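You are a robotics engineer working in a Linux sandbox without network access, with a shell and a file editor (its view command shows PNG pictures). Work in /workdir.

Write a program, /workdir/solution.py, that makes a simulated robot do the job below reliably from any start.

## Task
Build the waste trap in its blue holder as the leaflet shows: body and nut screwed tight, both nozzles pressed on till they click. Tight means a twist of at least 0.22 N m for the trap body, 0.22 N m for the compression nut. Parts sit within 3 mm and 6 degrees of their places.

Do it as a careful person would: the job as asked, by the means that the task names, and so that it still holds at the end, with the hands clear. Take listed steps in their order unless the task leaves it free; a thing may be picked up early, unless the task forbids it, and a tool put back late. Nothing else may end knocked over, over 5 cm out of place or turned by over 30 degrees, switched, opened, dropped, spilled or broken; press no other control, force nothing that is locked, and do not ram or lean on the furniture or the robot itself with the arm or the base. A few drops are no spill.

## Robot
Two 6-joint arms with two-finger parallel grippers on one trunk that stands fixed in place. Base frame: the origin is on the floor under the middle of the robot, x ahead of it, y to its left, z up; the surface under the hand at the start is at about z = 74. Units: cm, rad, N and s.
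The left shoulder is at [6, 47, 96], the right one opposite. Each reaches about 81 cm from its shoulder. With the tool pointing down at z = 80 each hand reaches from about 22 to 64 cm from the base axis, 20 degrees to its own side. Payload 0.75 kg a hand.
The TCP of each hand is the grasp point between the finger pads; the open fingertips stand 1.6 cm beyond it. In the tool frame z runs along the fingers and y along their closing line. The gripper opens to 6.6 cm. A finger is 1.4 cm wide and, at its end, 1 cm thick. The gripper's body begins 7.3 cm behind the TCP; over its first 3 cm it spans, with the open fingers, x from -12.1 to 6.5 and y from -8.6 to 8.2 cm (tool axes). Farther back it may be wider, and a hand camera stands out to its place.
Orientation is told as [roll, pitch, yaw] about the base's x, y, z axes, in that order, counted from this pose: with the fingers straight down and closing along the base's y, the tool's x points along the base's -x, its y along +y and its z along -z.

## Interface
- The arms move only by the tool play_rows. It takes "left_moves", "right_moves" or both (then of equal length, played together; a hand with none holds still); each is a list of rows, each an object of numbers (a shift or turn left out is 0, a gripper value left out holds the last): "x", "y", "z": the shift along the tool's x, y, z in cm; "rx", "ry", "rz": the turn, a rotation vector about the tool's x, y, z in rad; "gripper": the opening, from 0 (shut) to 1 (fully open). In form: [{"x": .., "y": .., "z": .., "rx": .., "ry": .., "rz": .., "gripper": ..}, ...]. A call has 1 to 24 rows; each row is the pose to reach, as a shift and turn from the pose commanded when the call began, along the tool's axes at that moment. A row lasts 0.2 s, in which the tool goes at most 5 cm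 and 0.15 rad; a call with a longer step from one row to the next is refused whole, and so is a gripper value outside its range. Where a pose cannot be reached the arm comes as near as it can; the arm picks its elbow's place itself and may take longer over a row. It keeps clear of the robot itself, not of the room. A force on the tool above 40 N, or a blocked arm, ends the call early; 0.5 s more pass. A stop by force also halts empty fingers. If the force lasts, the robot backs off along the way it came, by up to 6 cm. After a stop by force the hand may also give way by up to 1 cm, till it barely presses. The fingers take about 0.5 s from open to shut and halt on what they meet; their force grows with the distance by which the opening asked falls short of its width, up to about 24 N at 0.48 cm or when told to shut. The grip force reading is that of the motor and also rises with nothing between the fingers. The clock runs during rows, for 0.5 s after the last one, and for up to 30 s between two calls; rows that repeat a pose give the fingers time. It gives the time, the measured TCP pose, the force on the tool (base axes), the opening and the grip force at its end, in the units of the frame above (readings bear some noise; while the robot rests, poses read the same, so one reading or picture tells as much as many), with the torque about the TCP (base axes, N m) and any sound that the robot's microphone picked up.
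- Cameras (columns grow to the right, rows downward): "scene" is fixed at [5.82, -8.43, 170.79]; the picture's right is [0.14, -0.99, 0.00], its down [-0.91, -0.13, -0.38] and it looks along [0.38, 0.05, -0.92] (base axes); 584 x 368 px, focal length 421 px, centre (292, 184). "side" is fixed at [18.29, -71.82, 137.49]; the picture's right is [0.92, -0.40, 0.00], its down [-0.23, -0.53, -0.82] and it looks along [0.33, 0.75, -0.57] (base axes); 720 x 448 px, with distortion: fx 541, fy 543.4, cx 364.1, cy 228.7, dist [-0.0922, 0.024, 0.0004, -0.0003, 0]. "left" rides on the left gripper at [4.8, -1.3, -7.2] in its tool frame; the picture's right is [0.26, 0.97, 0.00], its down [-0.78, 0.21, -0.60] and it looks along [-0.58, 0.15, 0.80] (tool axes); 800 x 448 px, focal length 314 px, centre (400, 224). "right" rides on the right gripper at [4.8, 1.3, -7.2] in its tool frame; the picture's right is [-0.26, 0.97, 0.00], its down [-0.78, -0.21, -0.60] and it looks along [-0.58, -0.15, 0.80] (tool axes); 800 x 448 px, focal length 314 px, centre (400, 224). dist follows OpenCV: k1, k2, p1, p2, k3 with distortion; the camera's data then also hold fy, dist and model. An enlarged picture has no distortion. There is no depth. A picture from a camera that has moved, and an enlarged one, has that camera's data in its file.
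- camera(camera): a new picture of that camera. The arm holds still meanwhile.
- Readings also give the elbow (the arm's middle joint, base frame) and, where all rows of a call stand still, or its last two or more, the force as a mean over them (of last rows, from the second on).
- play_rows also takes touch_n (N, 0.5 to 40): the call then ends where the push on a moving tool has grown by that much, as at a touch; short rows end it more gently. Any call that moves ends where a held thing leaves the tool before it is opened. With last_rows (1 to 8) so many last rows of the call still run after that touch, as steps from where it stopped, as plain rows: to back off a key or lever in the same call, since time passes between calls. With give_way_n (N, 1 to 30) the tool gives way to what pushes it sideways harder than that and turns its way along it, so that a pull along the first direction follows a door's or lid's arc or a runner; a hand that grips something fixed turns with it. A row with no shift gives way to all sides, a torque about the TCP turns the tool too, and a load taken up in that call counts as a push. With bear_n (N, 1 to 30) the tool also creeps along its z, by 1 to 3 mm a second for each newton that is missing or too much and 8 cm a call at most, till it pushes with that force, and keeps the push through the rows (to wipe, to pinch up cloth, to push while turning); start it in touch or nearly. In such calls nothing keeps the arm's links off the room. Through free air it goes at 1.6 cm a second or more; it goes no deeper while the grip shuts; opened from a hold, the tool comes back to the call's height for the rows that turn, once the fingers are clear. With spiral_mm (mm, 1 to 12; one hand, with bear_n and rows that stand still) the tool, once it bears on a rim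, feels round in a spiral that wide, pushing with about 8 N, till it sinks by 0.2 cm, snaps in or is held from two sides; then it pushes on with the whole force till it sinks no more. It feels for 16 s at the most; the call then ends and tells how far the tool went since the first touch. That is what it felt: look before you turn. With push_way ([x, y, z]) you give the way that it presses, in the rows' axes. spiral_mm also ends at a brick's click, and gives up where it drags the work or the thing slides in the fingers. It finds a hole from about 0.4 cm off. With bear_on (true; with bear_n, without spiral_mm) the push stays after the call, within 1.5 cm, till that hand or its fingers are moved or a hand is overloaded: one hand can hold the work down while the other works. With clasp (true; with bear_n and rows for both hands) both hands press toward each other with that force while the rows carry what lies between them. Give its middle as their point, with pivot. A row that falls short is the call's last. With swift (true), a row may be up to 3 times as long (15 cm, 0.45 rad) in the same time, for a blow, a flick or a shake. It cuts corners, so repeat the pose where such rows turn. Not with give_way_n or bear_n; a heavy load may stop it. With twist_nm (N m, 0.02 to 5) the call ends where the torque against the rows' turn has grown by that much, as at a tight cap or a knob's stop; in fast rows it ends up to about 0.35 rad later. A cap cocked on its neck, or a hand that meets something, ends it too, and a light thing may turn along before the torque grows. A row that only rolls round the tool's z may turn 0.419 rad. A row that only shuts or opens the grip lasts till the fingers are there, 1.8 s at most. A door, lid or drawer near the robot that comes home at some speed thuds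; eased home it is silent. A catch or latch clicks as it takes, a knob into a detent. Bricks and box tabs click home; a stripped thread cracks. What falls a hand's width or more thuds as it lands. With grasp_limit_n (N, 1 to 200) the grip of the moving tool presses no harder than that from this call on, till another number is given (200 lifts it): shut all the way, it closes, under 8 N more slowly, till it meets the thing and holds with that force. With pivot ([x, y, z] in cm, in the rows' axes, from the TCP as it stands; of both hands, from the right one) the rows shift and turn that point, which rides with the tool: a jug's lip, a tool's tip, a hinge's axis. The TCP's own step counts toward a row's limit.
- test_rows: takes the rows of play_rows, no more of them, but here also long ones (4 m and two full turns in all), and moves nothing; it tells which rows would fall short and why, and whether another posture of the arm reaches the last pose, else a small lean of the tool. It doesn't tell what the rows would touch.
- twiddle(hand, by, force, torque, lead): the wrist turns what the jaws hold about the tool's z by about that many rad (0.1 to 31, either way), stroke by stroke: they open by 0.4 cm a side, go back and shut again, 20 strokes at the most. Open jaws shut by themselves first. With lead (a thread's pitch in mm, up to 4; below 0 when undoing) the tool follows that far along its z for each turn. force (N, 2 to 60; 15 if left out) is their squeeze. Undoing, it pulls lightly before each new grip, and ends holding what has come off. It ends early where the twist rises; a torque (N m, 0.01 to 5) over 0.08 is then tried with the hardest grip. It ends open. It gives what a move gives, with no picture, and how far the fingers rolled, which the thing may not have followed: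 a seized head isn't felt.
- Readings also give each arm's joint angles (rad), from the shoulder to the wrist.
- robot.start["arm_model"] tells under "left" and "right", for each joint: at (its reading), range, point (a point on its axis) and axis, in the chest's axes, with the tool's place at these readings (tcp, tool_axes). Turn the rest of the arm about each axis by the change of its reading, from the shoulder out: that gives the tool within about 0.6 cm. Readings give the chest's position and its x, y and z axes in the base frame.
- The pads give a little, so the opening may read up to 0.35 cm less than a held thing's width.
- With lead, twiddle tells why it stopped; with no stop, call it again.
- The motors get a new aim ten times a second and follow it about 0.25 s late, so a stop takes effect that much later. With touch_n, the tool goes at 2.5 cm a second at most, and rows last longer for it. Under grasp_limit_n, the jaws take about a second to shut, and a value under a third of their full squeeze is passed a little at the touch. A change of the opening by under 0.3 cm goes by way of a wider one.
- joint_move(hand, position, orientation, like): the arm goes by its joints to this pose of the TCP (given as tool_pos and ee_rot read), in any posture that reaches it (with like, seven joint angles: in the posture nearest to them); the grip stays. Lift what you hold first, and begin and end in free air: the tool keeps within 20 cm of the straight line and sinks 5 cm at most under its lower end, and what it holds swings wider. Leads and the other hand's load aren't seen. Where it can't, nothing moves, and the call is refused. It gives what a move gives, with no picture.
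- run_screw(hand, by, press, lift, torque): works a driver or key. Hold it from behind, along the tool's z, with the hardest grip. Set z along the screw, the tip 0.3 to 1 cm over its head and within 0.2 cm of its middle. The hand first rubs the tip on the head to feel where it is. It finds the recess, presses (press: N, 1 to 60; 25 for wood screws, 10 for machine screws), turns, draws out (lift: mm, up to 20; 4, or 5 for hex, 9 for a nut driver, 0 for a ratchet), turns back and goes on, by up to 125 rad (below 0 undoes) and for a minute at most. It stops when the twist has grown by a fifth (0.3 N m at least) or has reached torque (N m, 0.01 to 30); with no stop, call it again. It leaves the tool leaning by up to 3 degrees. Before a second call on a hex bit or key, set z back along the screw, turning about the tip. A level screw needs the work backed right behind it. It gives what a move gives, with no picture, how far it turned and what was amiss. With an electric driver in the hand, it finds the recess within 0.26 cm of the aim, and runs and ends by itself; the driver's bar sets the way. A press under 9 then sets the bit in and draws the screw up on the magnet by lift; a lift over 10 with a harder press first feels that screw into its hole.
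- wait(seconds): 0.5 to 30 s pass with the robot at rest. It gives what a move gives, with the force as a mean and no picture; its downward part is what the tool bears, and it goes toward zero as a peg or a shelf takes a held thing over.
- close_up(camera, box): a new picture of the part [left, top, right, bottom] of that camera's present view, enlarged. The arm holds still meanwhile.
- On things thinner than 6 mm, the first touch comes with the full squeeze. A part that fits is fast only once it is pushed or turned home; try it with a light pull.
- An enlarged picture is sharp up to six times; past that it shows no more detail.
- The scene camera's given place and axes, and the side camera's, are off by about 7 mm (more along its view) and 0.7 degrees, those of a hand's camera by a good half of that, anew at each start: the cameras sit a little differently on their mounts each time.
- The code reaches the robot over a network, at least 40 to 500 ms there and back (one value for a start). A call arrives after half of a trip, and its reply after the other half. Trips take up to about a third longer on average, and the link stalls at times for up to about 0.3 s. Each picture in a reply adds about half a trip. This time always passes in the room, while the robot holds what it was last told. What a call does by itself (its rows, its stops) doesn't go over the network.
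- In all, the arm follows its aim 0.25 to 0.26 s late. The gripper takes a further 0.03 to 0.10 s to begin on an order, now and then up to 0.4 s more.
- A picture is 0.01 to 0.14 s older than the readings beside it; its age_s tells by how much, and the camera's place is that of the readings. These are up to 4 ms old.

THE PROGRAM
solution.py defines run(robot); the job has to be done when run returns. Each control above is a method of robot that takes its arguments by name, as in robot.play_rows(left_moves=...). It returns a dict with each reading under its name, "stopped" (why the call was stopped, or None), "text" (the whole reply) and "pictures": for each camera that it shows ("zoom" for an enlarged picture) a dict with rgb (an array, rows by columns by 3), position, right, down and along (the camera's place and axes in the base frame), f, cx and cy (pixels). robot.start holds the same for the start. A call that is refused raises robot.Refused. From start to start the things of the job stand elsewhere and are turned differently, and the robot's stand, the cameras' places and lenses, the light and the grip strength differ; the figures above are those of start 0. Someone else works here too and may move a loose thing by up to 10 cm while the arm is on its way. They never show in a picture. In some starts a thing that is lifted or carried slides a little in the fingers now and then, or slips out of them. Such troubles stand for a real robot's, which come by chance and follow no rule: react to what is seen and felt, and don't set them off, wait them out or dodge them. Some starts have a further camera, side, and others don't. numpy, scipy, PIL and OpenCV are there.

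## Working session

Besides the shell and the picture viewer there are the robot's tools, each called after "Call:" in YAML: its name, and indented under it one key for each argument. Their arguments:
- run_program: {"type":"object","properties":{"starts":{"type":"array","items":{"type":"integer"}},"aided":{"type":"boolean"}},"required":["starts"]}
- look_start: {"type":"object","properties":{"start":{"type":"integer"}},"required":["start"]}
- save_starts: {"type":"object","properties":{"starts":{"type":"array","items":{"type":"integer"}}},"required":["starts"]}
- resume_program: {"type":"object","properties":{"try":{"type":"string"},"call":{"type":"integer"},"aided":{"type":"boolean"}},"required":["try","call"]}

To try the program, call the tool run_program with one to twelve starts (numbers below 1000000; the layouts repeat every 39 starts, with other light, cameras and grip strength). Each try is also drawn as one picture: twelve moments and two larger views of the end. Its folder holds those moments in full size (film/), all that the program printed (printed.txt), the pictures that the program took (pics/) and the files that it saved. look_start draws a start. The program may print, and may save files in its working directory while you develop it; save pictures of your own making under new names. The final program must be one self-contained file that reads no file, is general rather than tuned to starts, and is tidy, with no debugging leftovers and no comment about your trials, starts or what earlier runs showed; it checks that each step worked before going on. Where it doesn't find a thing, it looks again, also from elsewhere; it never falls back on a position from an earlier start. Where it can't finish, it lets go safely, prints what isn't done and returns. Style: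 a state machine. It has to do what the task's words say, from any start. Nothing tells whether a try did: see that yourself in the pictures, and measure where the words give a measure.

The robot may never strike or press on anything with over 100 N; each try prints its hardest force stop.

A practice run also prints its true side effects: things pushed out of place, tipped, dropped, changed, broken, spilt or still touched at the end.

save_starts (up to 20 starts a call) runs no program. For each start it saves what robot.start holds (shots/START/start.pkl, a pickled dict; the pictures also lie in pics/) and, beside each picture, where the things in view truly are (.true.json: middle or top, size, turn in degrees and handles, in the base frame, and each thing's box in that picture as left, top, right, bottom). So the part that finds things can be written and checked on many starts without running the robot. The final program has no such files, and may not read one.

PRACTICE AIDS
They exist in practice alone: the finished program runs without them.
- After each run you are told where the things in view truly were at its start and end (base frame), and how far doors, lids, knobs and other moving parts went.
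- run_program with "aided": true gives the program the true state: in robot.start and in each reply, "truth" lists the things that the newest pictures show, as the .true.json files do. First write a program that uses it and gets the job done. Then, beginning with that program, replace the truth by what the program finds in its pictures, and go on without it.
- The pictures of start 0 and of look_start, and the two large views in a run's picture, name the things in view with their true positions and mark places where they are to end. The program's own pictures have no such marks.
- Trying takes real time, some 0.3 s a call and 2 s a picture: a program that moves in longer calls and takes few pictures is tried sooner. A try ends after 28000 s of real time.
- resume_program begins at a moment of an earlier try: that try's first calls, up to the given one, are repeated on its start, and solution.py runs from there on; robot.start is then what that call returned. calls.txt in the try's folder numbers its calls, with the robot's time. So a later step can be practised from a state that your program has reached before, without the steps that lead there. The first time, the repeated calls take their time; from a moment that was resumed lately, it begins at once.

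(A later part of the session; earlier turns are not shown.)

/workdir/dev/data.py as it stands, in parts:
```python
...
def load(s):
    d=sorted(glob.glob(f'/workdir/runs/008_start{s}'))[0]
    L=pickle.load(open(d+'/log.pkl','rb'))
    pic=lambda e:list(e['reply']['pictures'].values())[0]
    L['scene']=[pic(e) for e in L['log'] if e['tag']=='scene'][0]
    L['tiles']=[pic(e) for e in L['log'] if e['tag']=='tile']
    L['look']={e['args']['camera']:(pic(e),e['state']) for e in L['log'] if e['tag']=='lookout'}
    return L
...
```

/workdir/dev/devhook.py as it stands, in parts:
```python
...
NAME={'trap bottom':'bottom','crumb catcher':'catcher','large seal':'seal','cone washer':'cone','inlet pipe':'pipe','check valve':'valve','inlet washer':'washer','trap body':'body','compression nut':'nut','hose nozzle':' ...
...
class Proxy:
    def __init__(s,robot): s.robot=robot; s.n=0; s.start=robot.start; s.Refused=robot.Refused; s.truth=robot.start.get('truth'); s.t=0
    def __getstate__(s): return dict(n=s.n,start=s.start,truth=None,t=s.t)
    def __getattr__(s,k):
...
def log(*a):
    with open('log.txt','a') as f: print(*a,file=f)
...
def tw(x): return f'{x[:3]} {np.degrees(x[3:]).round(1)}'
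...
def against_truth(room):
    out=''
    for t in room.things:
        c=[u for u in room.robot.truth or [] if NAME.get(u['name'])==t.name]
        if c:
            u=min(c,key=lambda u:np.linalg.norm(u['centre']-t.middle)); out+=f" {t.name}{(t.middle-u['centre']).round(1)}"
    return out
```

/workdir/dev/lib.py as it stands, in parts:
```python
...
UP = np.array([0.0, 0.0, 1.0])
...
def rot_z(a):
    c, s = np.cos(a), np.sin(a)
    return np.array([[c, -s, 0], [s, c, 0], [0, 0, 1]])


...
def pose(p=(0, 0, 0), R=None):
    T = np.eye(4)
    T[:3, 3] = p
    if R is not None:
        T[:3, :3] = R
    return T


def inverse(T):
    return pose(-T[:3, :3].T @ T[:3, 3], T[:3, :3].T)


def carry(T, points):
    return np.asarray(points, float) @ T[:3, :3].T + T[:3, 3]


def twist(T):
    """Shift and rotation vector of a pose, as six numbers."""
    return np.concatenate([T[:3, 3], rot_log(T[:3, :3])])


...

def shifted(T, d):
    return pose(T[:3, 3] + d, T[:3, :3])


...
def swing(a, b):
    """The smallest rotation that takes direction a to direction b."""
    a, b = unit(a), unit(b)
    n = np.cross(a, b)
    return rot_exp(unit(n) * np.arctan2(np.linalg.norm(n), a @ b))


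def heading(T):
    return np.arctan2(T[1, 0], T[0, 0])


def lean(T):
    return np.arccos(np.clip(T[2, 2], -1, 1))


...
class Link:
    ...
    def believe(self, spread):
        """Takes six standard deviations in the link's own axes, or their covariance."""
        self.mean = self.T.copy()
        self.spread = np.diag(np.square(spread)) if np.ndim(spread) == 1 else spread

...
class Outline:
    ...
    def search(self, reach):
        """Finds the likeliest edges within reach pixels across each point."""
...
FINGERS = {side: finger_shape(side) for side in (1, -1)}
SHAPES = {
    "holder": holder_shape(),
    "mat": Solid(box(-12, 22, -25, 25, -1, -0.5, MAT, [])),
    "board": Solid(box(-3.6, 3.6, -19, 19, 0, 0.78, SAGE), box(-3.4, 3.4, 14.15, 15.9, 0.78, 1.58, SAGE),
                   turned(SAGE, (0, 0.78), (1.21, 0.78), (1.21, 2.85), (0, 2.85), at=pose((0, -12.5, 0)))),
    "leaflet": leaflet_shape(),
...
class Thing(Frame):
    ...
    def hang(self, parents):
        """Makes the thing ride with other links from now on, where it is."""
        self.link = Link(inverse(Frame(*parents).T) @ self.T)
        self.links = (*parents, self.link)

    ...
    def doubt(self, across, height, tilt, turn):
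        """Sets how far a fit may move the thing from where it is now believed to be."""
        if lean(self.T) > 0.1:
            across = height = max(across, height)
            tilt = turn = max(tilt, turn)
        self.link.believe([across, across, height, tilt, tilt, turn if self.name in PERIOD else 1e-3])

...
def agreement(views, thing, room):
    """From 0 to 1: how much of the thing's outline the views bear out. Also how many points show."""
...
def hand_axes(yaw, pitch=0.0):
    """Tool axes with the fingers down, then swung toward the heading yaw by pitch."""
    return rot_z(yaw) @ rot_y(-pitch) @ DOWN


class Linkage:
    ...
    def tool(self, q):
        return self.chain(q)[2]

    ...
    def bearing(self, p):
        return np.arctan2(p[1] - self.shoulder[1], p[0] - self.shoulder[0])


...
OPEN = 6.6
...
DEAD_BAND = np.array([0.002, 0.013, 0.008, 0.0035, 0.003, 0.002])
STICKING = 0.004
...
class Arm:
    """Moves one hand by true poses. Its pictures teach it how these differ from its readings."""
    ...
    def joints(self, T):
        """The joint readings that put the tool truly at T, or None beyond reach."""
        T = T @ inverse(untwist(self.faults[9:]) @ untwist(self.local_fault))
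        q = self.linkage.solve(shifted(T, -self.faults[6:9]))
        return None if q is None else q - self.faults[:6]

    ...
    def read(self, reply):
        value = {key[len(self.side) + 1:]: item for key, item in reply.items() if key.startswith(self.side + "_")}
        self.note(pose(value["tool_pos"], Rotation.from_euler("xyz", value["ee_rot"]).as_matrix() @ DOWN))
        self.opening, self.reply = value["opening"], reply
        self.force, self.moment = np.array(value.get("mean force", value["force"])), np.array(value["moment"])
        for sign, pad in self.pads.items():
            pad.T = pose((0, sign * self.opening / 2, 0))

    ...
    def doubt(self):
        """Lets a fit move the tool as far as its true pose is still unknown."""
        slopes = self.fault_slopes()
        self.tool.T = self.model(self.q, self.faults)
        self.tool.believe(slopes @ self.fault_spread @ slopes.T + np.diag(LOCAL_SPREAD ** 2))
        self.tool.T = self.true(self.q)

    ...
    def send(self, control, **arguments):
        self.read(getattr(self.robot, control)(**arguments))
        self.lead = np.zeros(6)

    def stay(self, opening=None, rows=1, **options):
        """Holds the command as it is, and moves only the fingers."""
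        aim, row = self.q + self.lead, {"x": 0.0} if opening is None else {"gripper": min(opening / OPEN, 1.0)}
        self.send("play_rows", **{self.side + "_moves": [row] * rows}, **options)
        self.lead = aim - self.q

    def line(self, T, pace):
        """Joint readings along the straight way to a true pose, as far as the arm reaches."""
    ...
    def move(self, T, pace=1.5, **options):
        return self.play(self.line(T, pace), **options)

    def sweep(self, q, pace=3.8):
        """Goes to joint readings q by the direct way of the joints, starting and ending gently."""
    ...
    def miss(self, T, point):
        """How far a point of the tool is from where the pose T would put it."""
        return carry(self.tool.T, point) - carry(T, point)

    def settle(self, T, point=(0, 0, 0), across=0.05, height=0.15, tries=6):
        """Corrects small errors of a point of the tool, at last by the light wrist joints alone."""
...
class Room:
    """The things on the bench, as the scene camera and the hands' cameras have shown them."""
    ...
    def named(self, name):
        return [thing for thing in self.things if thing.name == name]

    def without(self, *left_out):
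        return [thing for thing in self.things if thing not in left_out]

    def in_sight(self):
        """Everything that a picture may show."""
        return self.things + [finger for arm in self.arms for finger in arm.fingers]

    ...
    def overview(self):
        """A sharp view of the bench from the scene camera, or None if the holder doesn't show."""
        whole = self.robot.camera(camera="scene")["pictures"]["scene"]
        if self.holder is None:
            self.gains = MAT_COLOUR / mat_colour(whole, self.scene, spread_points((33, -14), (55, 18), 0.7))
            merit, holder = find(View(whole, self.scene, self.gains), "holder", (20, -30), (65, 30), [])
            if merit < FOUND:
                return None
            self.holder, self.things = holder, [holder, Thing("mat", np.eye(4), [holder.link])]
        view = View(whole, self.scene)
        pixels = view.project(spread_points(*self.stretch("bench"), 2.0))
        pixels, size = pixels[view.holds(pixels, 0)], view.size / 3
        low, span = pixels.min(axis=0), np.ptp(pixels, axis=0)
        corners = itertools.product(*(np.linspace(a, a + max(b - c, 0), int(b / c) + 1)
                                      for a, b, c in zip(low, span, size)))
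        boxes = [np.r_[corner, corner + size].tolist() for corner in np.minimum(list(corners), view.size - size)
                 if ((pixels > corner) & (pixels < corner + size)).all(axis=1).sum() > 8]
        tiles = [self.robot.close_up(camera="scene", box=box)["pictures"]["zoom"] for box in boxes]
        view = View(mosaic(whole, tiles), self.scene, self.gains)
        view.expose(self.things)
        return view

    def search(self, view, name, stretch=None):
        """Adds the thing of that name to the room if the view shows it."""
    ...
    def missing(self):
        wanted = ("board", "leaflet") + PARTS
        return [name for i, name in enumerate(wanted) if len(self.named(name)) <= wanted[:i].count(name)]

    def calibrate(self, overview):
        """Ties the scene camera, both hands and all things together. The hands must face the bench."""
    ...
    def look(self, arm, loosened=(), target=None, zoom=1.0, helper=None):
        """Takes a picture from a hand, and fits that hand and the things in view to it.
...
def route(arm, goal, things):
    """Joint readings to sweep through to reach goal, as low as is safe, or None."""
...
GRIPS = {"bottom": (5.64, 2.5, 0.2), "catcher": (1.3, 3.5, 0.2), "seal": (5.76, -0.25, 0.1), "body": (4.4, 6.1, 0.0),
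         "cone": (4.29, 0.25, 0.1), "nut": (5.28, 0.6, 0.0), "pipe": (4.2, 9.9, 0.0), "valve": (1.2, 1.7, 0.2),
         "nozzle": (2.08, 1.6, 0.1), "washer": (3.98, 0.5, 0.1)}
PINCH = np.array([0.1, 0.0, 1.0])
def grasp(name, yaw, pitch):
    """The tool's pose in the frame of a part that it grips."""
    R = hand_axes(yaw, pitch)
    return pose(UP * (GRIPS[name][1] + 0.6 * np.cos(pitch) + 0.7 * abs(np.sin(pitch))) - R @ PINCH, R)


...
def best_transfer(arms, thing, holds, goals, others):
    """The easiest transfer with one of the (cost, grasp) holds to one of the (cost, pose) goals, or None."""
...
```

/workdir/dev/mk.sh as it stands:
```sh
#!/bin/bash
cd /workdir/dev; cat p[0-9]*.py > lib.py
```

View /tmp/m.png

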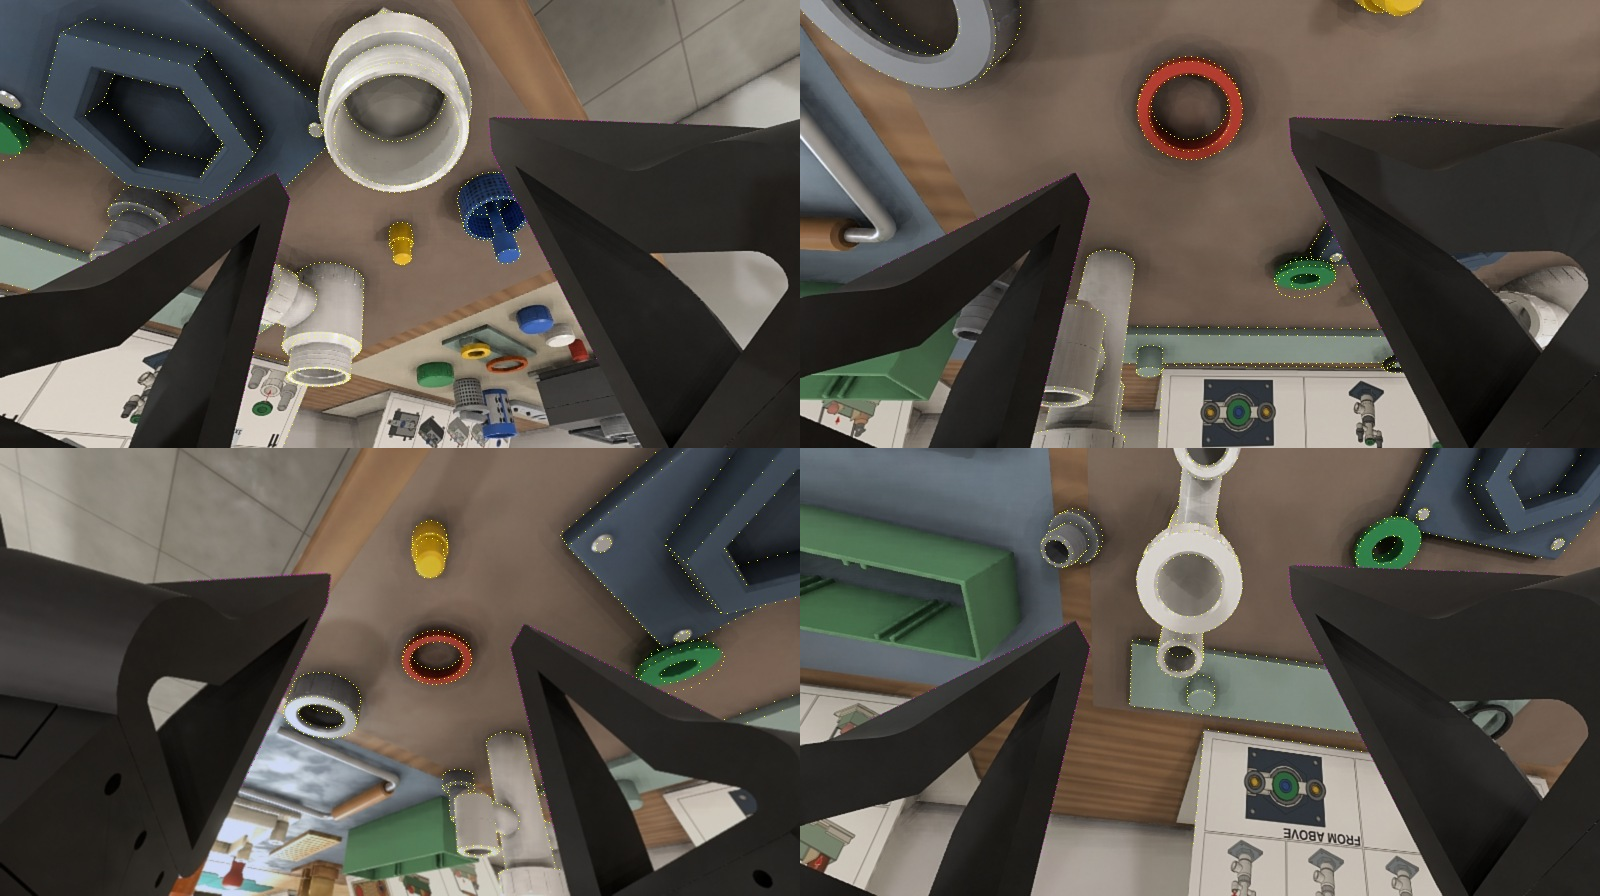

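```bash
cd /workdir/dev; python3 - <<'EOF'
s=open('p0_head.py').read()
s=s.replace('''def shifted(T, d):''','''def adjoint(T):
    """Carries a small shift and turn from the axes of the pose T into those of its parent."""
    R = T[:3, :3]
    return np.block([[R, np.cross(T[:3, 3], R.T).T], [np.zeros((3, 3)), R]])


def shifted(T, d):''')
open('p0_head.py','w').write(s)
EOF
cat > q1.py <<'EOF'
class Step:
    """A part's place on its base, and the height there at which its foot meets the first rim."""

    def __init__(self, name, base, seat, entry, aside=0.0):
        self.name, self.base, self.seat, self.entry, self.aside = name, base, seat, entry, aside


STEPS = (Step("bottom", "holder", 1.2, 2.82), Step("catcher", "bottom", 2.48, 5.6), Step("seal", "bottom", 4.06, 5.6),
         Step("body", "bottom", 4.5, 5.6), Step("cone", "body", 7.35, 7.8), Step("nut", "body", 6.35, 8.25),
         Step("pipe", "body", 4.5, 8.55), Step("valve", "pipe", 8.0, 9.5, 4.8), Step("valve", "pipe", 8.0, 9.5, -4.8),
         Step("nozzle", "pipe", 8.5, 10.8, 4.8), Step("nozzle", "pipe", 8.5, 10.8, -4.8),
         Step("washer", "pipe", 10.77, 11.5))


class Job:
    def __init__(self, robot):
        self.robot = robot
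        self.arms = [Arm(robot, side) for side in ("left", "right")]
        self.room, self.index = Room(robot, self.arms), 0

    def travel(self, arm, q):
        for other in self.arms:
            if other is not arm and np.abs(other.q - other.home).max() > 0.1:
                self.travel_alone(other, other.home)
        self.travel_alone(arm, q)

    def travel_alone(self, arm, q):
        for stop in route(arm, q, self.room.without(arm.held)):
            arm.sweep(stop)

    def survey(self):
        room = self.room
        for arm in self.arms:
            arm.sweep(arm.home)
        view = room.overview()
        for name in room.missing():
            room.search(view, name)
        for arm in self.arms:
            p = np.array([room.holder.T[0, 3] - 12, room.holder.T[1, 3] / 2 + np.sign(arm.linkage.shoulder[1]) * 24, 102])
            arm.sweep(arm.joints(pose(p, hand_axes(arm.linkage.bearing(p), 0.33))))
        room.calibrate(view)

    def seat(self, step, yaw):
        base = self.room.named(step.base)[0].T
        return pose(carry(base, (step.aside, 0, step.seat)), rot_z(yaw))

    def plan(self, step):
        room, name = self.room, step.name
        yaws = {"bottom": np.arange(6) * np.pi / 3, "pipe": [np.pi / 2, -np.pi / 2]}.get(name, np.arange(16) * np.pi / 8)
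        pitches = (0.0,) if name in ("body", "nut") else (-0.2, 0.0, 0.1, 0.2, 0.35, 0.5, 0.7)
        holds = [(abs(p - GRIPS[name][2]), grasp(name, y, p)) for y in np.arange(24) * np.pi / 12 for p in pitches]
        goals = [(0.0, self.seat(step, heading(room.holder.T) + yaw)) for yaw in yaws]
        options = [(best_transfer(self.arms, thing, holds, goals, room.without(thing)), thing)
                   for thing in room.named(name) if not thing.built]
        self.way, self.part = max((o for o in options if o[0]), key=lambda o: o[0].score)
        log(name, self.way.arm.side, 'score', round(self.way.score, 2), 'pitch', np.degrees(np.arccos(-self.way.hold[2, 2])).round())

    def pick(self):
        arm, part, room, way = self.way.arm, self.part, self.room, self.way
        self.travel(arm, arm.joints(shifted(part.T @ way.hold, 5.5 * UP)))
        part.doubt(0.5, 0.05, 0.05, 0.1)
        room.look(arm, [part])
        log('  agreement', agreement([room.last], part, room.in_sight()))
        top = part.solid.corners[:, 2].max() - GRIPS[part.name][1]
        arm.move(shifted(part.T @ way.hold, (top + 0.8) * UP), 1.0, opening=way.opening)
        part.doubt(0.2, 0.03, 0.02, 0.05)
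        room.look(arm, [part])
        log('  above', arm.miss(shifted(part.T @ way.hold, (top + 0.8) * UP), PINCH))
        arm.move(part.T @ way.hold, 0.5)
        log('  down', arm.miss(part.T @ way.hold, PINCH))
        arm.settle(part.T @ way.hold, PINCH, 0.12, 0.12, 3)
        log('  settled', arm.miss(part.T @ way.hold, PINCH))
        part.doubt(0.1, 0.03, 0.01, 0.05)
        room.look(arm, [part])
        arm.stay(0.0)
        log('  gripped', arm.opening, 'of', GRIPS[part.name][0], arm.reply[arm.side + '_grip_force'], arm.miss(part.T @ way.hold, PINCH))
        part.hang([arm.tool])
        arm.held = part
        axis = part.link.T[:3, 2]
        middle = carry(part.link.T, (0, 0, carry(inverse(part.link.T), PINCH)[2]))
        square = swing(axis, axis * [1, 0, 1])
        part.link.T = pose(middle * [1, 0, 1] - square @ middle, square) @ part.link.T
        arm.move(shifted(arm.tool.T, 4 * UP), 0.8)
        self.feel(arm)

    def feel(self, arm, scale=1.0):
        part, before = arm.held, arm.held.link.T
        carried = adjoint(inverse(part.link.T) @ pose(PINCH))
        part.link.believe(carried @ np.diag(np.square(scale * np.array([0.15, 0.05, 0.15, 0.01, 0.04, 0.04]))) @ carried.T)
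        self.room.look(arm, [part])
        log('  in hand moved', tw(twist(pose(-PINCH) @ part.link.T @ inverse(before) @ pose(PINCH))), 'opening', arm.opening,
            'agreement', np.round(agreement([self.room.last], part, self.room.in_sight()), 2))

    def aim(self, step, height):
        """The tool pose that holds the part upright over its seat, with its foot at that height on its base."""
        seat = self.seat(step, heading(self.way.goal))
        return shifted(seat, (height - step.seat) * UP) @ inverse(self.part.link.T)

    def hover(self, step):
        arm, room = self.way.arm, self.room
        self.travel(arm, arm.joints(self.aim(step, step.entry + 3.0)))
        self.feel(arm)
        foot = self.part.link.T[:3, 3]
        arm.move(self.aim(step, step.entry + 0.8), 0.6)
        log('  hover', arm.miss(self.aim(step, step.entry + 0.8), foot))
        self.feel(arm, 0.5)
        foot = self.part.link.T[:3, 3]
        arm.settle(self.aim(step, step.entry + 0.8), foot, 0.06, 0.4, 4)
        log('  settled', arm.miss(self.aim(step, step.entry + 0.8), foot))

    def where(self, step):
        T = inverse(self.seat(step, 0)) @ self.part.T
        return f'{T[:3, 3] + [0, 0, step.seat]} (seat {step.seat} entry {step.entry}) lean {np.degrees(lean(T)):.1f} force {self.way.arm.force} op {self.way.arm.opening}'

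    def lower(self, step, height):
        arm = self.way.arm
        arm.move(self.aim(step, height), 0.3, touching=True)
        log('  lowered', self.where(step))

    def release(self, step):
        arm, part, room = self.way.arm, self.part, self.room
        part.hang([])
        arm.held = None
        arm.stay(min(GRIPS[part.name][0] + 1.0, OPEN))
        arm.move(shifted(arm.tool.T, (part.solid.corners[:, 2].max() - GRIPS[part.name][1] + 2.5) * UP), 0.7)
        arm.stay(OPEN)
        part.doubt(0.15, 0.4, 0.03, 0.05)
        room.look(arm, [part])
        part.built = True
        log('  released', self.where(step), 'agreement', np.round(agreement([room.last], part, room.in_sight()), 2))
        log('  truth', [(u['name'], u['centre'], u['foot_top_z'], u['tilt'], u['yaw']) for u in self.robot.truth or [] if NAME.get(u['name']) == part.name])


EOF
cat >> devhook.py <<'EOF'
def save(job,tag):
    last=getattr(job.room,'last',None); job.room.last=None
    pickle.dump(job,open(f'ck_{job.robot.n:03d}_{tag}.pkl','wb')); job.room.last=last; log(f'== checkpoint {job.robot.n} {tag} t={job.robot.t}')
def restore(robot,path):
    job=pickle.load(open(path,'rb')); job.robot.robot=robot; job.robot.Refused=robot.Refused; return job
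def guarded(f):
    def run(robot):
        try: f(robot)
        except Exception: log(traceback.format_exc())
    return run
EOF
sed -i 's/^    return view$/    self.last=view; return view/' devhook.py
cat > e9.py <<'EOF'
@guarded
def run(robot):
    job=Job(Proxy(robot)); job.survey(); log(against_truth(job.room)); save(job,'survey')
    for step in STEPS[:3]:
        job.plan(step); job.pick(); job.hover(step); save(job,step.name+'_hover'); job.lower(step,step.seat-.3); job.release(step); save(job,step.name)
    step=STEPS[3]
    job.plan(step); job.pick(); job.hover(step); save(job,step.name+'_hover'); job.lower(step,step.seat-.3); save(job,'body_low')
EOF
sh mk.sh; cat lib.py q1.py devhook.py e9.py > ../solution.py
```

```text
(no output)
```

Call:
run_program:
  starts: [19,3]
  aided: true

```text
start 19: the program ran to its end; ended at 25 s after 13 calls; force stops 0; side effects: none; picture: runs/012_start19/film.png
truly, at the start (base frame, cm): trap bottom middle [33.3, 7.0, 76.8], turned -96.0 degrees; crumb catcher middle [34.3, 16.9, 76.5], turned -114.0 degrees; large seal middle [61.7, 12.1, 75.8], turned -89.0 degrees; cone washer middle [37.2, -14.1, 74.4], turned 104.0 degrees; inlet pipe middle [49.1, -18.3, 79.7], turned -178.0 degrees; check valve middle [40.5, 15.2, 75.4], turned 28.0 degrees; check valve middle [31.9, -8.8, 75.4], turned -96.0 degrees; inlet washer middle [47.8, -5.1, 74.8], turned 146.0 degrees; trap body middle [49.4, 14.4, 77.9], turned -97.0 degrees; compression nut middle [33.9, -22.9, 75.1], turned 18.0 degrees; hose nozzle middle [50.1, 2.2, 76.2], turned -56.0 degrees; hose nozzle middle [51.1, -26.1, 76.2], turned -90.0 degrees; cloth rail middle [39.9, -37.7, 74.7], turned -90.0 degrees; caddy frame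 middle [55.5, -41.0, 77.0], turned -93.0 degrees; white jet middle [33.7, 34.4, 74.6], turned -90.0 degrees; drip dish middle [38.5, -60.5, 75.8], turned -90.0 degrees
truly, at the end (base frame, cm): trap bottom middle [33.3, 7.0, 76.8], turned -96.0 degrees; crumb catcher middle [34.3, 16.9, 76.5], turned -114.0 degrees; large seal middle [61.7, 12.1, 75.8], turned -89.0 degrees; cone washer middle [37.2, -14.1, 74.4], turned 104.0 degrees; inlet pipe middle [49.1, -18.3, 79.7], turned -178.0 degrees; check valve middle [40.5, 15.2, 75.4], turned 28.0 degrees; check valve middle [31.9, -8.8, 75.4], turned -96.0 degrees; inlet washer middle [47.8, -5.1, 74.8], turned 146.0 degrees; trap body middle [49.4, 14.4, 77.9], turned -97.0 degrees; compression nut middle [33.9, -22.9, 75.1], turned 18.0 degrees; hose nozzle middle [50.1, 2.2, 76.2], turned -56.0 degrees; hose nozzle middle [51.1, -26.1, 76.2], turned -90.0 degrees; white jet middle [33.7, 34.4, 74.6], turned -90.0 degrees; hub nut middle [40.0, 35.0, 74.9], turned -90.0 degrees; white jet middle [33.7, 39.1, 74.6], turned -90.0 degrees; pump cover middle [40.0, 41.3, 74.8], turned -90.0 degrees

start 3: the program ran to its end; ended at 24 s after 11 calls; force stops 0; side effects: none; picture: runs/012_start3/film.png
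truly, at the start (base frame, cm): trap bottom middle [33.7, -4.9, 76.8], turned -118.0 degrees; crumb catcher middle [46.5, 5.5, 76.5], turned 73.0 degrees; large seal middle [58.5, 6.0, 75.8], turned -90.0 degrees; cone washer middle [65.0, -11.6, 74.4], turned -104.0 degrees; inlet pipe middle [60.2, -27.2, 80.5], turned 32.0 degrees; check valve middle [52.5, 4.0, 75.4], turned -174.0 degrees; check valve middle [49.7, -9.4, 75.4], turned 55.0 degrees; inlet washer middle [33.7, 3.8, 74.6], turned 84.0 degrees; trap body middle [35.6, 12.1, 77.9], turned -160.0 degrees; compression nut middle [34.1, -23.3, 75.1], turned -146.0 degrees; hose nozzle middle [46.6, -31.0, 76.2], turned 16.0 degrees; hose nozzle middle [43.2, -22.4, 76.2], turned -22.0 degrees; white jet middle [33.7, 24.4, 74.6], turned -90.0 degrees; hub nut middle [40.0, 25.0, 74.9], turned -90.0 degrees; white jet middle [33.7, 29.1, 74.6], turned -90.0 degrees; bearing washer middle [48.0, 25.8, 75.7], turned -90.0 degrees
truly, at the end (base frame, cm): trap bottom middle [33.7, -4.9, 76.8], turned -118.0 degrees; crumb catcher middle [46.5, 5.5, 76.5], turned 73.0 degrees; large seal middle [58.5, 6.0, 75.8], turned -90.0 degrees; cone washer middle [65.0, -11.6, 74.4], turned -104.0 degrees; inlet pipe middle [60.2, -27.2, 80.5], turned 32.0 degrees; check valve middle [52.5, 4.0, 75.4], turned -174.0 degrees; check valve middle [49.7, -9.4, 75.4], turned 55.0 degrees; inlet washer middle [33.7, 3.8, 74.6], turned 84.0 degrees; trap body middle [35.6, 12.1, 77.9], turned -160.0 degrees; compression nut middle [34.1, -23.3, 75.1], turned -146.0 degrees; hose nozzle middle [46.6, -31.0, 76.2], turned 16.0 degrees; hose nozzle middle [43.2, -22.4, 76.2], turned -22.0 degrees; white jet middle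 [33.7, 24.4, 74.6], turned -90.0 degrees; white jet middle [33.7, 29.1, 74.6], turned -90.0 degrees; hub nut middle [40.0, 25.0, 74.9], turned -90.0 degrees; orange jet middle [33.7, 33.8, 74.8], turned -90.0 degrees
```

```bash
cd /workdir; cat runs/012_start19/log.txt | tail -20
```

```text
 pipe[0.1 0.1 0.1] body[0.1 0.2 0.1] bottom[0.1 0.1 0. ] nut[0.1 0.  0. ] nozzle[0.1 0.1 0. ] nozzle[ 0.1 -0.   0. ] catcher[0.1 0.1 0. ] seal[0.2 0.2 0.1] cone[0.1 0.  0.1] washer[0.2 0.  0.3] valve[0.1 0.1 0. ] valve[0.1 0.2 0. ]
Traceback (most recent call last):
  File "solution.py", line 1462, in run
    try: f(robot)
         ~^^^^^^^
  File "solution.py", line 1467, in run
    job=Job(Proxy(robot)); job.survey(); log(against_truth(job.room)); save(job,'survey')
                                                                       ~~~~^^^^^^^^^^^^^^
  File "solution.py", line 1457, in save
    pickle.dump(job,open(f'ck_{job.robot.n:03d}_{tag}.pkl','wb')); job.room.last=last; log(f'== checkpoint {job.robot.n} {tag} t={job.robot.t}')
    ~~~~~~~~~~~^^^^^^^^^^^^^^^^^^^^^^^^^^^^^^^^^^^^^^^^^^^^^^^^^^
_pickle.PicklingError: Can't pickle <class '<run_path>.Job'>: import of module '<run_path>' failed
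```

```bash
cd /workdir/dev; python3 - <<'EOF'
s=open('devhook.py').read()
i=s.index('def save(job,tag):'); j=s.index('def guarded')
s=s[:i]+'''class Saver(pickle.Pickler):
    def persistent_id(s,o):
        if isinstance(o,type) and globals().get(o.__name__) is o and o.__module__==__name__: return ('g',o.__name__)
        if isinstance(o,Solid):
            for k,v in list(SHAPES.items())+list(FINGERS.items()):
                if v is o: return ('s',k)
        if isinstance(o,Step):
            for k,v in enumerate(STEPS):
                if v is o: return ('t',k)
        if isinstance(o,View): return ('n',0)
class Loader(pickle.Unpickler):
    def persistent_load(s,p): return {'g':lambda k:globals()[k],'s':lambda k:{**SHAPES,**FINGERS}[k],'t':lambda k:STEPS[k],'n':lambda k:None}[p[0]](p[1])
def save(job,tag):
    for a in job.arms: a.reply={k:v for k,v in a.reply.items() if k!='pictures'}
    with open(f'ck_{job.robot.n:03d}_{tag}.pkl','wb') as f: Saver(f).dump(job)
    log(f'== checkpoint {job.robot.n} {tag} t={job.robot.t}')
def restore(robot,path):
    job=Loader(open(path,'rb')).load(); job.robot.robot=robot; job.robot.Refused=robot.Refused; return job
'''+s[j:]
s=s.replace("def __getstate__(s): return dict(n=s.n,start=s.start,truth=None,t=s.t)","def __getstate__(s): return dict(n=s.n,start=dict(s.start,pictures={k:dict(p,rgb=np.zeros(p['rgb'].shape[:2]+(0,))) for k,p in s.start['pictures'].items()}),truth=None,t=s.t)")
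open('devhook.py','w').write(s)
EOF
sh mk.sh; cat lib.py q1.py devhook.py e9.py > ../solution.py; python3 -m pyflakes ../solution.py 2>&1 | head
```

```text
python3.13: No module named pyflakes
```

Call:
run_program:
  starts: [19]
  aided: true

```text
start 19: the program ran to its end; ended at 183 s after 110 calls; force stops 0; side effects: tp body is still touched; picture: runs/013_start19/film.png
truly, at the start (base frame, cm): trap bottom middle [33.3, 7.0, 76.8], turned -96.0 degrees; crumb catcher middle [34.3, 16.9, 76.5], turned -114.0 degrees; large seal middle [61.7, 12.1, 75.8], turned -89.0 degrees; cone washer middle [37.2, -14.1, 74.4], turned 104.0 degrees; inlet pipe middle [49.1, -18.3, 79.7], turned -178.0 degrees; check valve middle [40.5, 15.2, 75.4], turned 28.0 degrees; check valve middle [31.9, -8.8, 75.4], turned -96.0 degrees; inlet washer middle [47.8, -5.1, 74.8], turned 146.0 degrees; trap body middle [49.4, 14.4, 77.9], turned -97.0 degrees; compression nut middle [33.9, -22.9, 75.1], turned 18.0 degrees; hose nozzle middle [50.1, 2.2, 76.2], turned -56.0 degrees; hose nozzle middle [51.1, -26.1, 76.2], turned -90.0 degrees; cloth rail middle [39.9, -37.7, 74.7], turned -90.0 degrees; caddy frame middle [55.5, -41.0, 77.0], turned -93.0 degrees; white jet middle [33.7, 34.4, 74.6], turned -90.0 degrees; drip dish middle [38.5, -60.5, 75.8], turned -90.0 degrees
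truly, at the end (base frame, cm): trap bottom middle [41.5, 1.1, 78.0], turned -90.0 degrees; crumb catcher middle [41.5, 1.1, 79.8], turned -68.0 degrees; large seal middle [41.5, 1.1, 79.5], turned -91.0 degrees; cone washer middle [37.2, -14.1, 74.4], turned 104.0 degrees; inlet pipe middle [49.1, -18.3, 79.7], turned -178.0 degrees; check valve middle [40.5, 15.2, 75.4], turned 28.0 degrees; check valve middle [31.9, -8.8, 75.4], turned -96.0 degrees; inlet washer middle [47.8, -5.1, 74.8], turned 146.0 degrees; trap body middle [40.1, 0.5, 84.4], turned -158.0 degrees; compression nut middle [33.9, -22.9, 75.1], turned 18.0 degrees; hose nozzle middle [50.1, 2.2, 76.2], turned -56.0 degrees; hose nozzle middle [51.1, -26.1, 76.2], turned -90.0 degrees; parts board middle [62.1, -2.9, 75.5], turned -89.0 degrees; hub nut middle [40.0, 35.0, 74.9], turned -90.0 degrees; white jet middle [33.7, 34.4, 74.6], turned -90.0 degrees; leaflet middle [78.4, 6.9, 87.3], turned -91.0 degrees
```

```bash
cd /workdir; cut -c1-230 runs/013_start19/log.txt
```

```text
 pipe[0.1 0.  0.1] body[0.1 0.2 0.1] bottom[0.1 0.1 0. ] nut[0.1 0.  0. ] nozzle[0.1 0.1 0. ] nozzle[ 0.1 -0.   0. ] catcher[0.1 0.1 0. ] seal[0.2 0.2 0.1] cone[ 0.1 -0.   0.1] washer[0.2 0.  0.3] valve[0.1 0.1 0. ] valve[0.1 0.1 
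== checkpoint 13 survey t=21.3
bottom left score -0.0 pitch 11.0
  look 16 left tool moved [ 0.08 -0.13  0.06] [ 0.2 -0.   0.2]  2.4s
  agreement (np.float64(0.5294105780520248), 311)
  look 18 left tool moved [ 0.02 -0.03 -0.01] [0.1 0.  0. ]  0.9s
  above [-0.15  0.04 -0.32]
  down [ 0.07  0.24 -0.35]
  settled [ 0.15  0.08 -0.09]
  look 23 left tool moved [ 0.04 -0.06 -0.  ] [-0.  0.  0.]  1.0s
  gripped 5.56 of 5.64 26.9 [ 0.11  0.04 -0.02]
  look 26 left tool moved [-0.01  0.04 -0.05] [ 0.   0.1 -0. ]  1.0s
  in hand moved [-0.07  0.03 -0.01] [-0.   0.  -0.2] opening 5.56 agreement [  0.48 350.  ]
  look 29 left tool moved [-0.15  0.02  0.1 ] [-0.2 -0.1 -0.2] bottom[ 0.06 -0.14 -0.09] 2.3s
  in hand moved [-0.    0.    0.01] [-0.   0.   0.1] opening 5.56 agreement [  0.49 350.  ]
  hover [-0.02 -0.06  0.  ]
  look 31 left tool moved [-0.01 -0.    0.03] [ 0.  -0.1  0. ]  0.9s
  in hand moved [-0.  0. -0.] [-0.  -0.   0.2] opening 5.56 agreement [  0.5 350. ]
  settled [-0.05  0.05 -0.38]
== checkpoint 35 bottom_hover t=63.2
  lowered [ 0.24 -0.02  2.4 ] (seat 1.2 entry 2.82) lean 0.5 force [-11.2  14.2  21.8] op 5.56
  look 40 left tool moved [-0.01  0.01  0.02] [-0.1  0.  -0. ] bottom[ 0.01  0.05 -0.19] 1.2s
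  released [0.25 0.04 2.21] (seat 1.2 entry 2.82) lean 1.0 force [ 2.13 -3.81 -6.9 ] op 6.6 agreement [  0.14 304.  ]
  truth [('trap bottom', [41.5, 1.0, 78.0], [75.2, 80.8], 0, -90.0)]
== checkpoint 40 bottom t=70.5
catcher left score -0.53 pitch 11.0
  look 42 left tool moved [0.05 0.02 0.01] [0.  0.2 0.2] body[ 0.01  0.15 -0.  ] 2.3s
  agreement (np.float64(0.4741737162685164), 221)
  look 44 left tool moved [-0.02 -0.04 -0.  ] [0. 0. 0.]  0.8s
  above [-0.02 -0.02  0.2 ]
  down [ 0.32 -0.19  0.34]
  settled [-0.04 -0.02  0.03]
  look 48 left tool moved [ 0.04 -0.   -0.01] [-0.  0.  0.]  0.9s
  gripped 1.15 of 1.3 27.1 [-0.14  0.1  -0.05]
  look 51 left tool moved [0.01 0.01 0.03] [-0.  0. -0.] catcher[-0.09  0.05  0.07] 1.0s
  in hand moved [ 0.03  0.03 -0.07] [-0.2 -0.3  0.4] opening 1.15 agreement [  0.39 217.  ]
  look 54 left tool moved [ 0.05 -0.03 -0.04] [ 0.2 -0.1 -0.3] body[ 0.12 -0.13 -0.  ] catcher[-0.04 -0.06  0.1 ] 2.0s
  in hand moved [ 0.    0.   -0.02] [-0.  -0.1  0.1] opening 1.15 agreement [  0.38 217.  ]
  hover [0.15 0.03 0.06]
  look 56 left tool moved [ 0.02 -0.    0.  ] [ 0.1 -0.  -0. ]  0.9s
  in hand moved [ 0. -0. -0.] [ 0.   0.1 -0. ] opening 1.15 agreement [  0.4 218. ]
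  settled [-0.11 -0.   -0.36]
== checkpoint 60 catcher_hover t=106.2
  lowered [0.03 0.07 2.05] (seat 2.48 entry 5.6) lean 0.0 force [ 1.7 -1.9  5.2] op 1.15
  look 65 left tool moved [ 0.01 -0.02  0.04] [-0.1 -0.1 -0. ]  0.9s
  released [0.   0.05 1.97] (seat 2.48 entry 5.6) lean 0.2 force [ 3.42 -4.64 -5.99] op 6.6 agreement [  0.14 147.  ]
  truth [('crumb catcher', [41.5, 1.0, 79.8], [77.3, 82.3], 0, -68.0)]
== checkpoint 65 catcher t=114.2
seal left score -0.71 pitch 20.0
  look 67 left tool moved [ 0.03 -0.    0.06] [ 0.   0.1 -0. ]  1.1s
  agreement (np.float64(0.6775058540661768), 134)
  look 69 left tool moved [ 0.02 -0.04 -0.01] [ 0.1  0.1 -0. ]  0.4s
  above [-0.13 -0.07  0.13]
  down [-0.02  0.02 -0.15]
  settled [ 0.05  0.04 -0.11]
  look 72 left tool moved [ 0.02 -0.02  0.02] [ 0.  0. -0.]  0.3s
  gripped 5.66 of 5.76 26.9 [ 0.06 -0.02 -0.12]
  look 75 left tool moved [-0.02  0.04 -0.03] [-0.1 -0.1  0.1]  0.5s
  in hand moved [-0.12  0.03  0.03] [ 0.3 -1.  -1.7] opening 5.66 agreement [  0.76 150.  ]
  look 78 left tool moved [-0.08  0.04 -0.02] [ 0. -0. -0.]  1.7s
  in hand moved [0. 0. 0.] [ 0.1 -0.  -0.3] opening 5.66 agreement [  0.7 150. ]
  hover [0.14 0.12 0.32]
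  look 80 left tool moved [-0.03 -0.02  0.02] [-0.  -0.1  0. ] seal[-0.11 -0.03 -0.06] 1.0s
  in hand moved [-0.  0. -0.] [ 0.  0. -0.] opening 5.66 agreement [  0.69 150.  ]
  settled [0.07 0.05 0.15]
== checkpoint 84 seal_hover t=142.0
  lowered [-0.04  0.16  3.63] (seat 4.06 entry 5.6) lean 0.1 force [-0.2  1.2  3.6] op 5.66
  look 89 left tool moved [-0.    0.01  0.02] [ 0. -0.  0.] seal[-0.13 -0.08 -0.56] 1.0s
  released [-0.17  0.08  3.07] (seat 4.06 entry 5.6) lean 0.5 force [ 1.25 -1.63 -7.32] op 6.62 agreement [ 0.83 38.  ]
  truth [('large seal', [41.5, 1.1, 79.5], [79.2, 79.7], 0, -91.0)]
== checkpoint 89 seal t=148.6
body left score -0.29 pitch 0.0
  look 92 left tool moved [ 0.01  0.04 -0.02] [-0.2  0.2 -0. ]  1.7s
  agreement (np.float64(0.5978041089507157), 431)
  look 94 left tool moved [ 0.    0.01 -0.02] [ 0.   0.1 -0. ]  0.8s
  above [-0.18 -0.1  -0.03]
  down [-0.27  0.15 -0.25]
  settled [ 0.1  -0.04 -0.09]
  look 97 left tool moved [0.01 0.05 0.02] [-0.  0. -0.]  0.7s
  gripped 4.31 of 4.4 27.2 [ 0.28 -0.19  0.45]
  look 100 left tool moved [-0.02 -0.01  0.01] [-0.1 -0.1 -0. ] body[ 0.18 -0.06  0.17] 0.5s
  in hand moved [-0.2   0.05 -0.17] [-0.8 -0.2 -1.7] opening 4.31 agreement [  0.53 421.  ]
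  look 103 left tool moved [ 0.01  0.04 -0.07] [-0.2 -0.2  0.1] body[-0.18  0.1  -0.31] 2.1s
  in hand moved [-0.05 -0.02  0.  ] [-0.2  0.6 -0.2] opening 4.31 agreement [  0.47 420.  ]
  hover [-0.04  0.22 -0.71]
  look 105 left tool moved [-0.01  0.01  0.01] [-0. -0.  0.] body[-0.2   0.03 -0.03] 1.0s
  in hand moved [ 0.   -0.   -0.01] [-0.1 -0.1  0. ] opening 4.31 agreement [  0.48 417.  ]
  settled [ 0.16 -0.17 -0.09]
== checkpoint 109 body_hover t=180.4
  lowered [0.02 0.09 4.34] (seat 4.5 entry 5.6) lean 0.4 force [ 18.6 -23.9  -2.1] op 4.31
== checkpoint 110 body_low t=182.7
```

```bash
cd /workdir/dev; cat > e10.py <<'EOF'
def play2(self,path,scale,hold,relax,thr=.0015,ramp=.008):
    D=DEAD_BAND*scale
    last,lead,wanted=self.q,self.lead,np.clip(self.lead,-D,D); origin=inverse(self.linkage.tool(self.q+lead)); cmd=[]
    for q in path:
        moving=np.abs(q-last)>thr
        wanted,last=np.where(moving,np.sign(q-last)*D,wanted),np.where(moving,q,last)
        lead=wanted if len(path)<4 else lead+np.clip(wanted-lead,-ramp,ramp)
        cmd.append(q+lead)
    cmd+=[cmd[-1]]*hold
    if relax: cmd.append(path[-1]); lead=0*lead
    self.send('play_rows',**{self.side+'_moves':[dict(zip(("x","y","z","rx","ry","rz"),twist(origin@self.linkage.tool(c)).tolist())) for c in cmd]})
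    self.lead=np.clip(path[-1]+lead-self.q,-D-STICKING,D+STICKING)
@guarded
def run(robot):
    robot=Proxy(robot); rng=np.random.default_rng(int(abs(robot.start['left_tool_pos'][0])*100)); out=[]
    arms=[Arm(robot,s) for s in('left','right')]
    for a in arms: a.sweep(a.home)
    for a,s in zip(arms,(1,-1)):
        for k in range(8):
            b=-s*rng.uniform(.1,.6); r=rng.uniform(44,56)
            p=a.linkage.shoulder+[r*np.cos(b),r*np.sin(b),0]; p[0]=min(p[0],55); p[2]=rng.uniform(90,96)
            T=pose(p,hand_axes(b+rng.uniform(-.6,.6),rng.uniform(0,.25))); rad=np.array([np.cos(b),np.sin(b),0]); B=np.array([rad,np.cross(UP,rad),UP])
            scale=rng.choice([0,.6,1.]); hold,relax=[(0,0),(1,1),(3,1)][rng.integers(3)]
            a.sweep(a.joints(shifted(T,3*UP)))
            for i in range(4):
                pace=[.3,1.][i%2]; m=[]; qs=[]
                def rec(): m.append(B@a.miss(T,(0,0,2))); qs.append(a.q-a.joints(T))
                play2(a,a.line(T,pace),scale,hold,relax); rec()
                a.stay(rows=6); rec()
                for j in range(3): play2(a,a.line(T,1),scale,hold,relax); rec()
                a.stay(rows=6); rec()
                out.append((scale,hold,relax,pace,np.array(m),np.array(qs)))
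                play2(a,a.line(shifted(T,2*UP),1),scale,hold,relax)
        a.sweep(a.home)
    pickle.dump(out,open('mv.pkl','wb'))
EOF
cat lib.py q1.py devhook.py e10.py > ../solution.py
```

```text
(no output)
```

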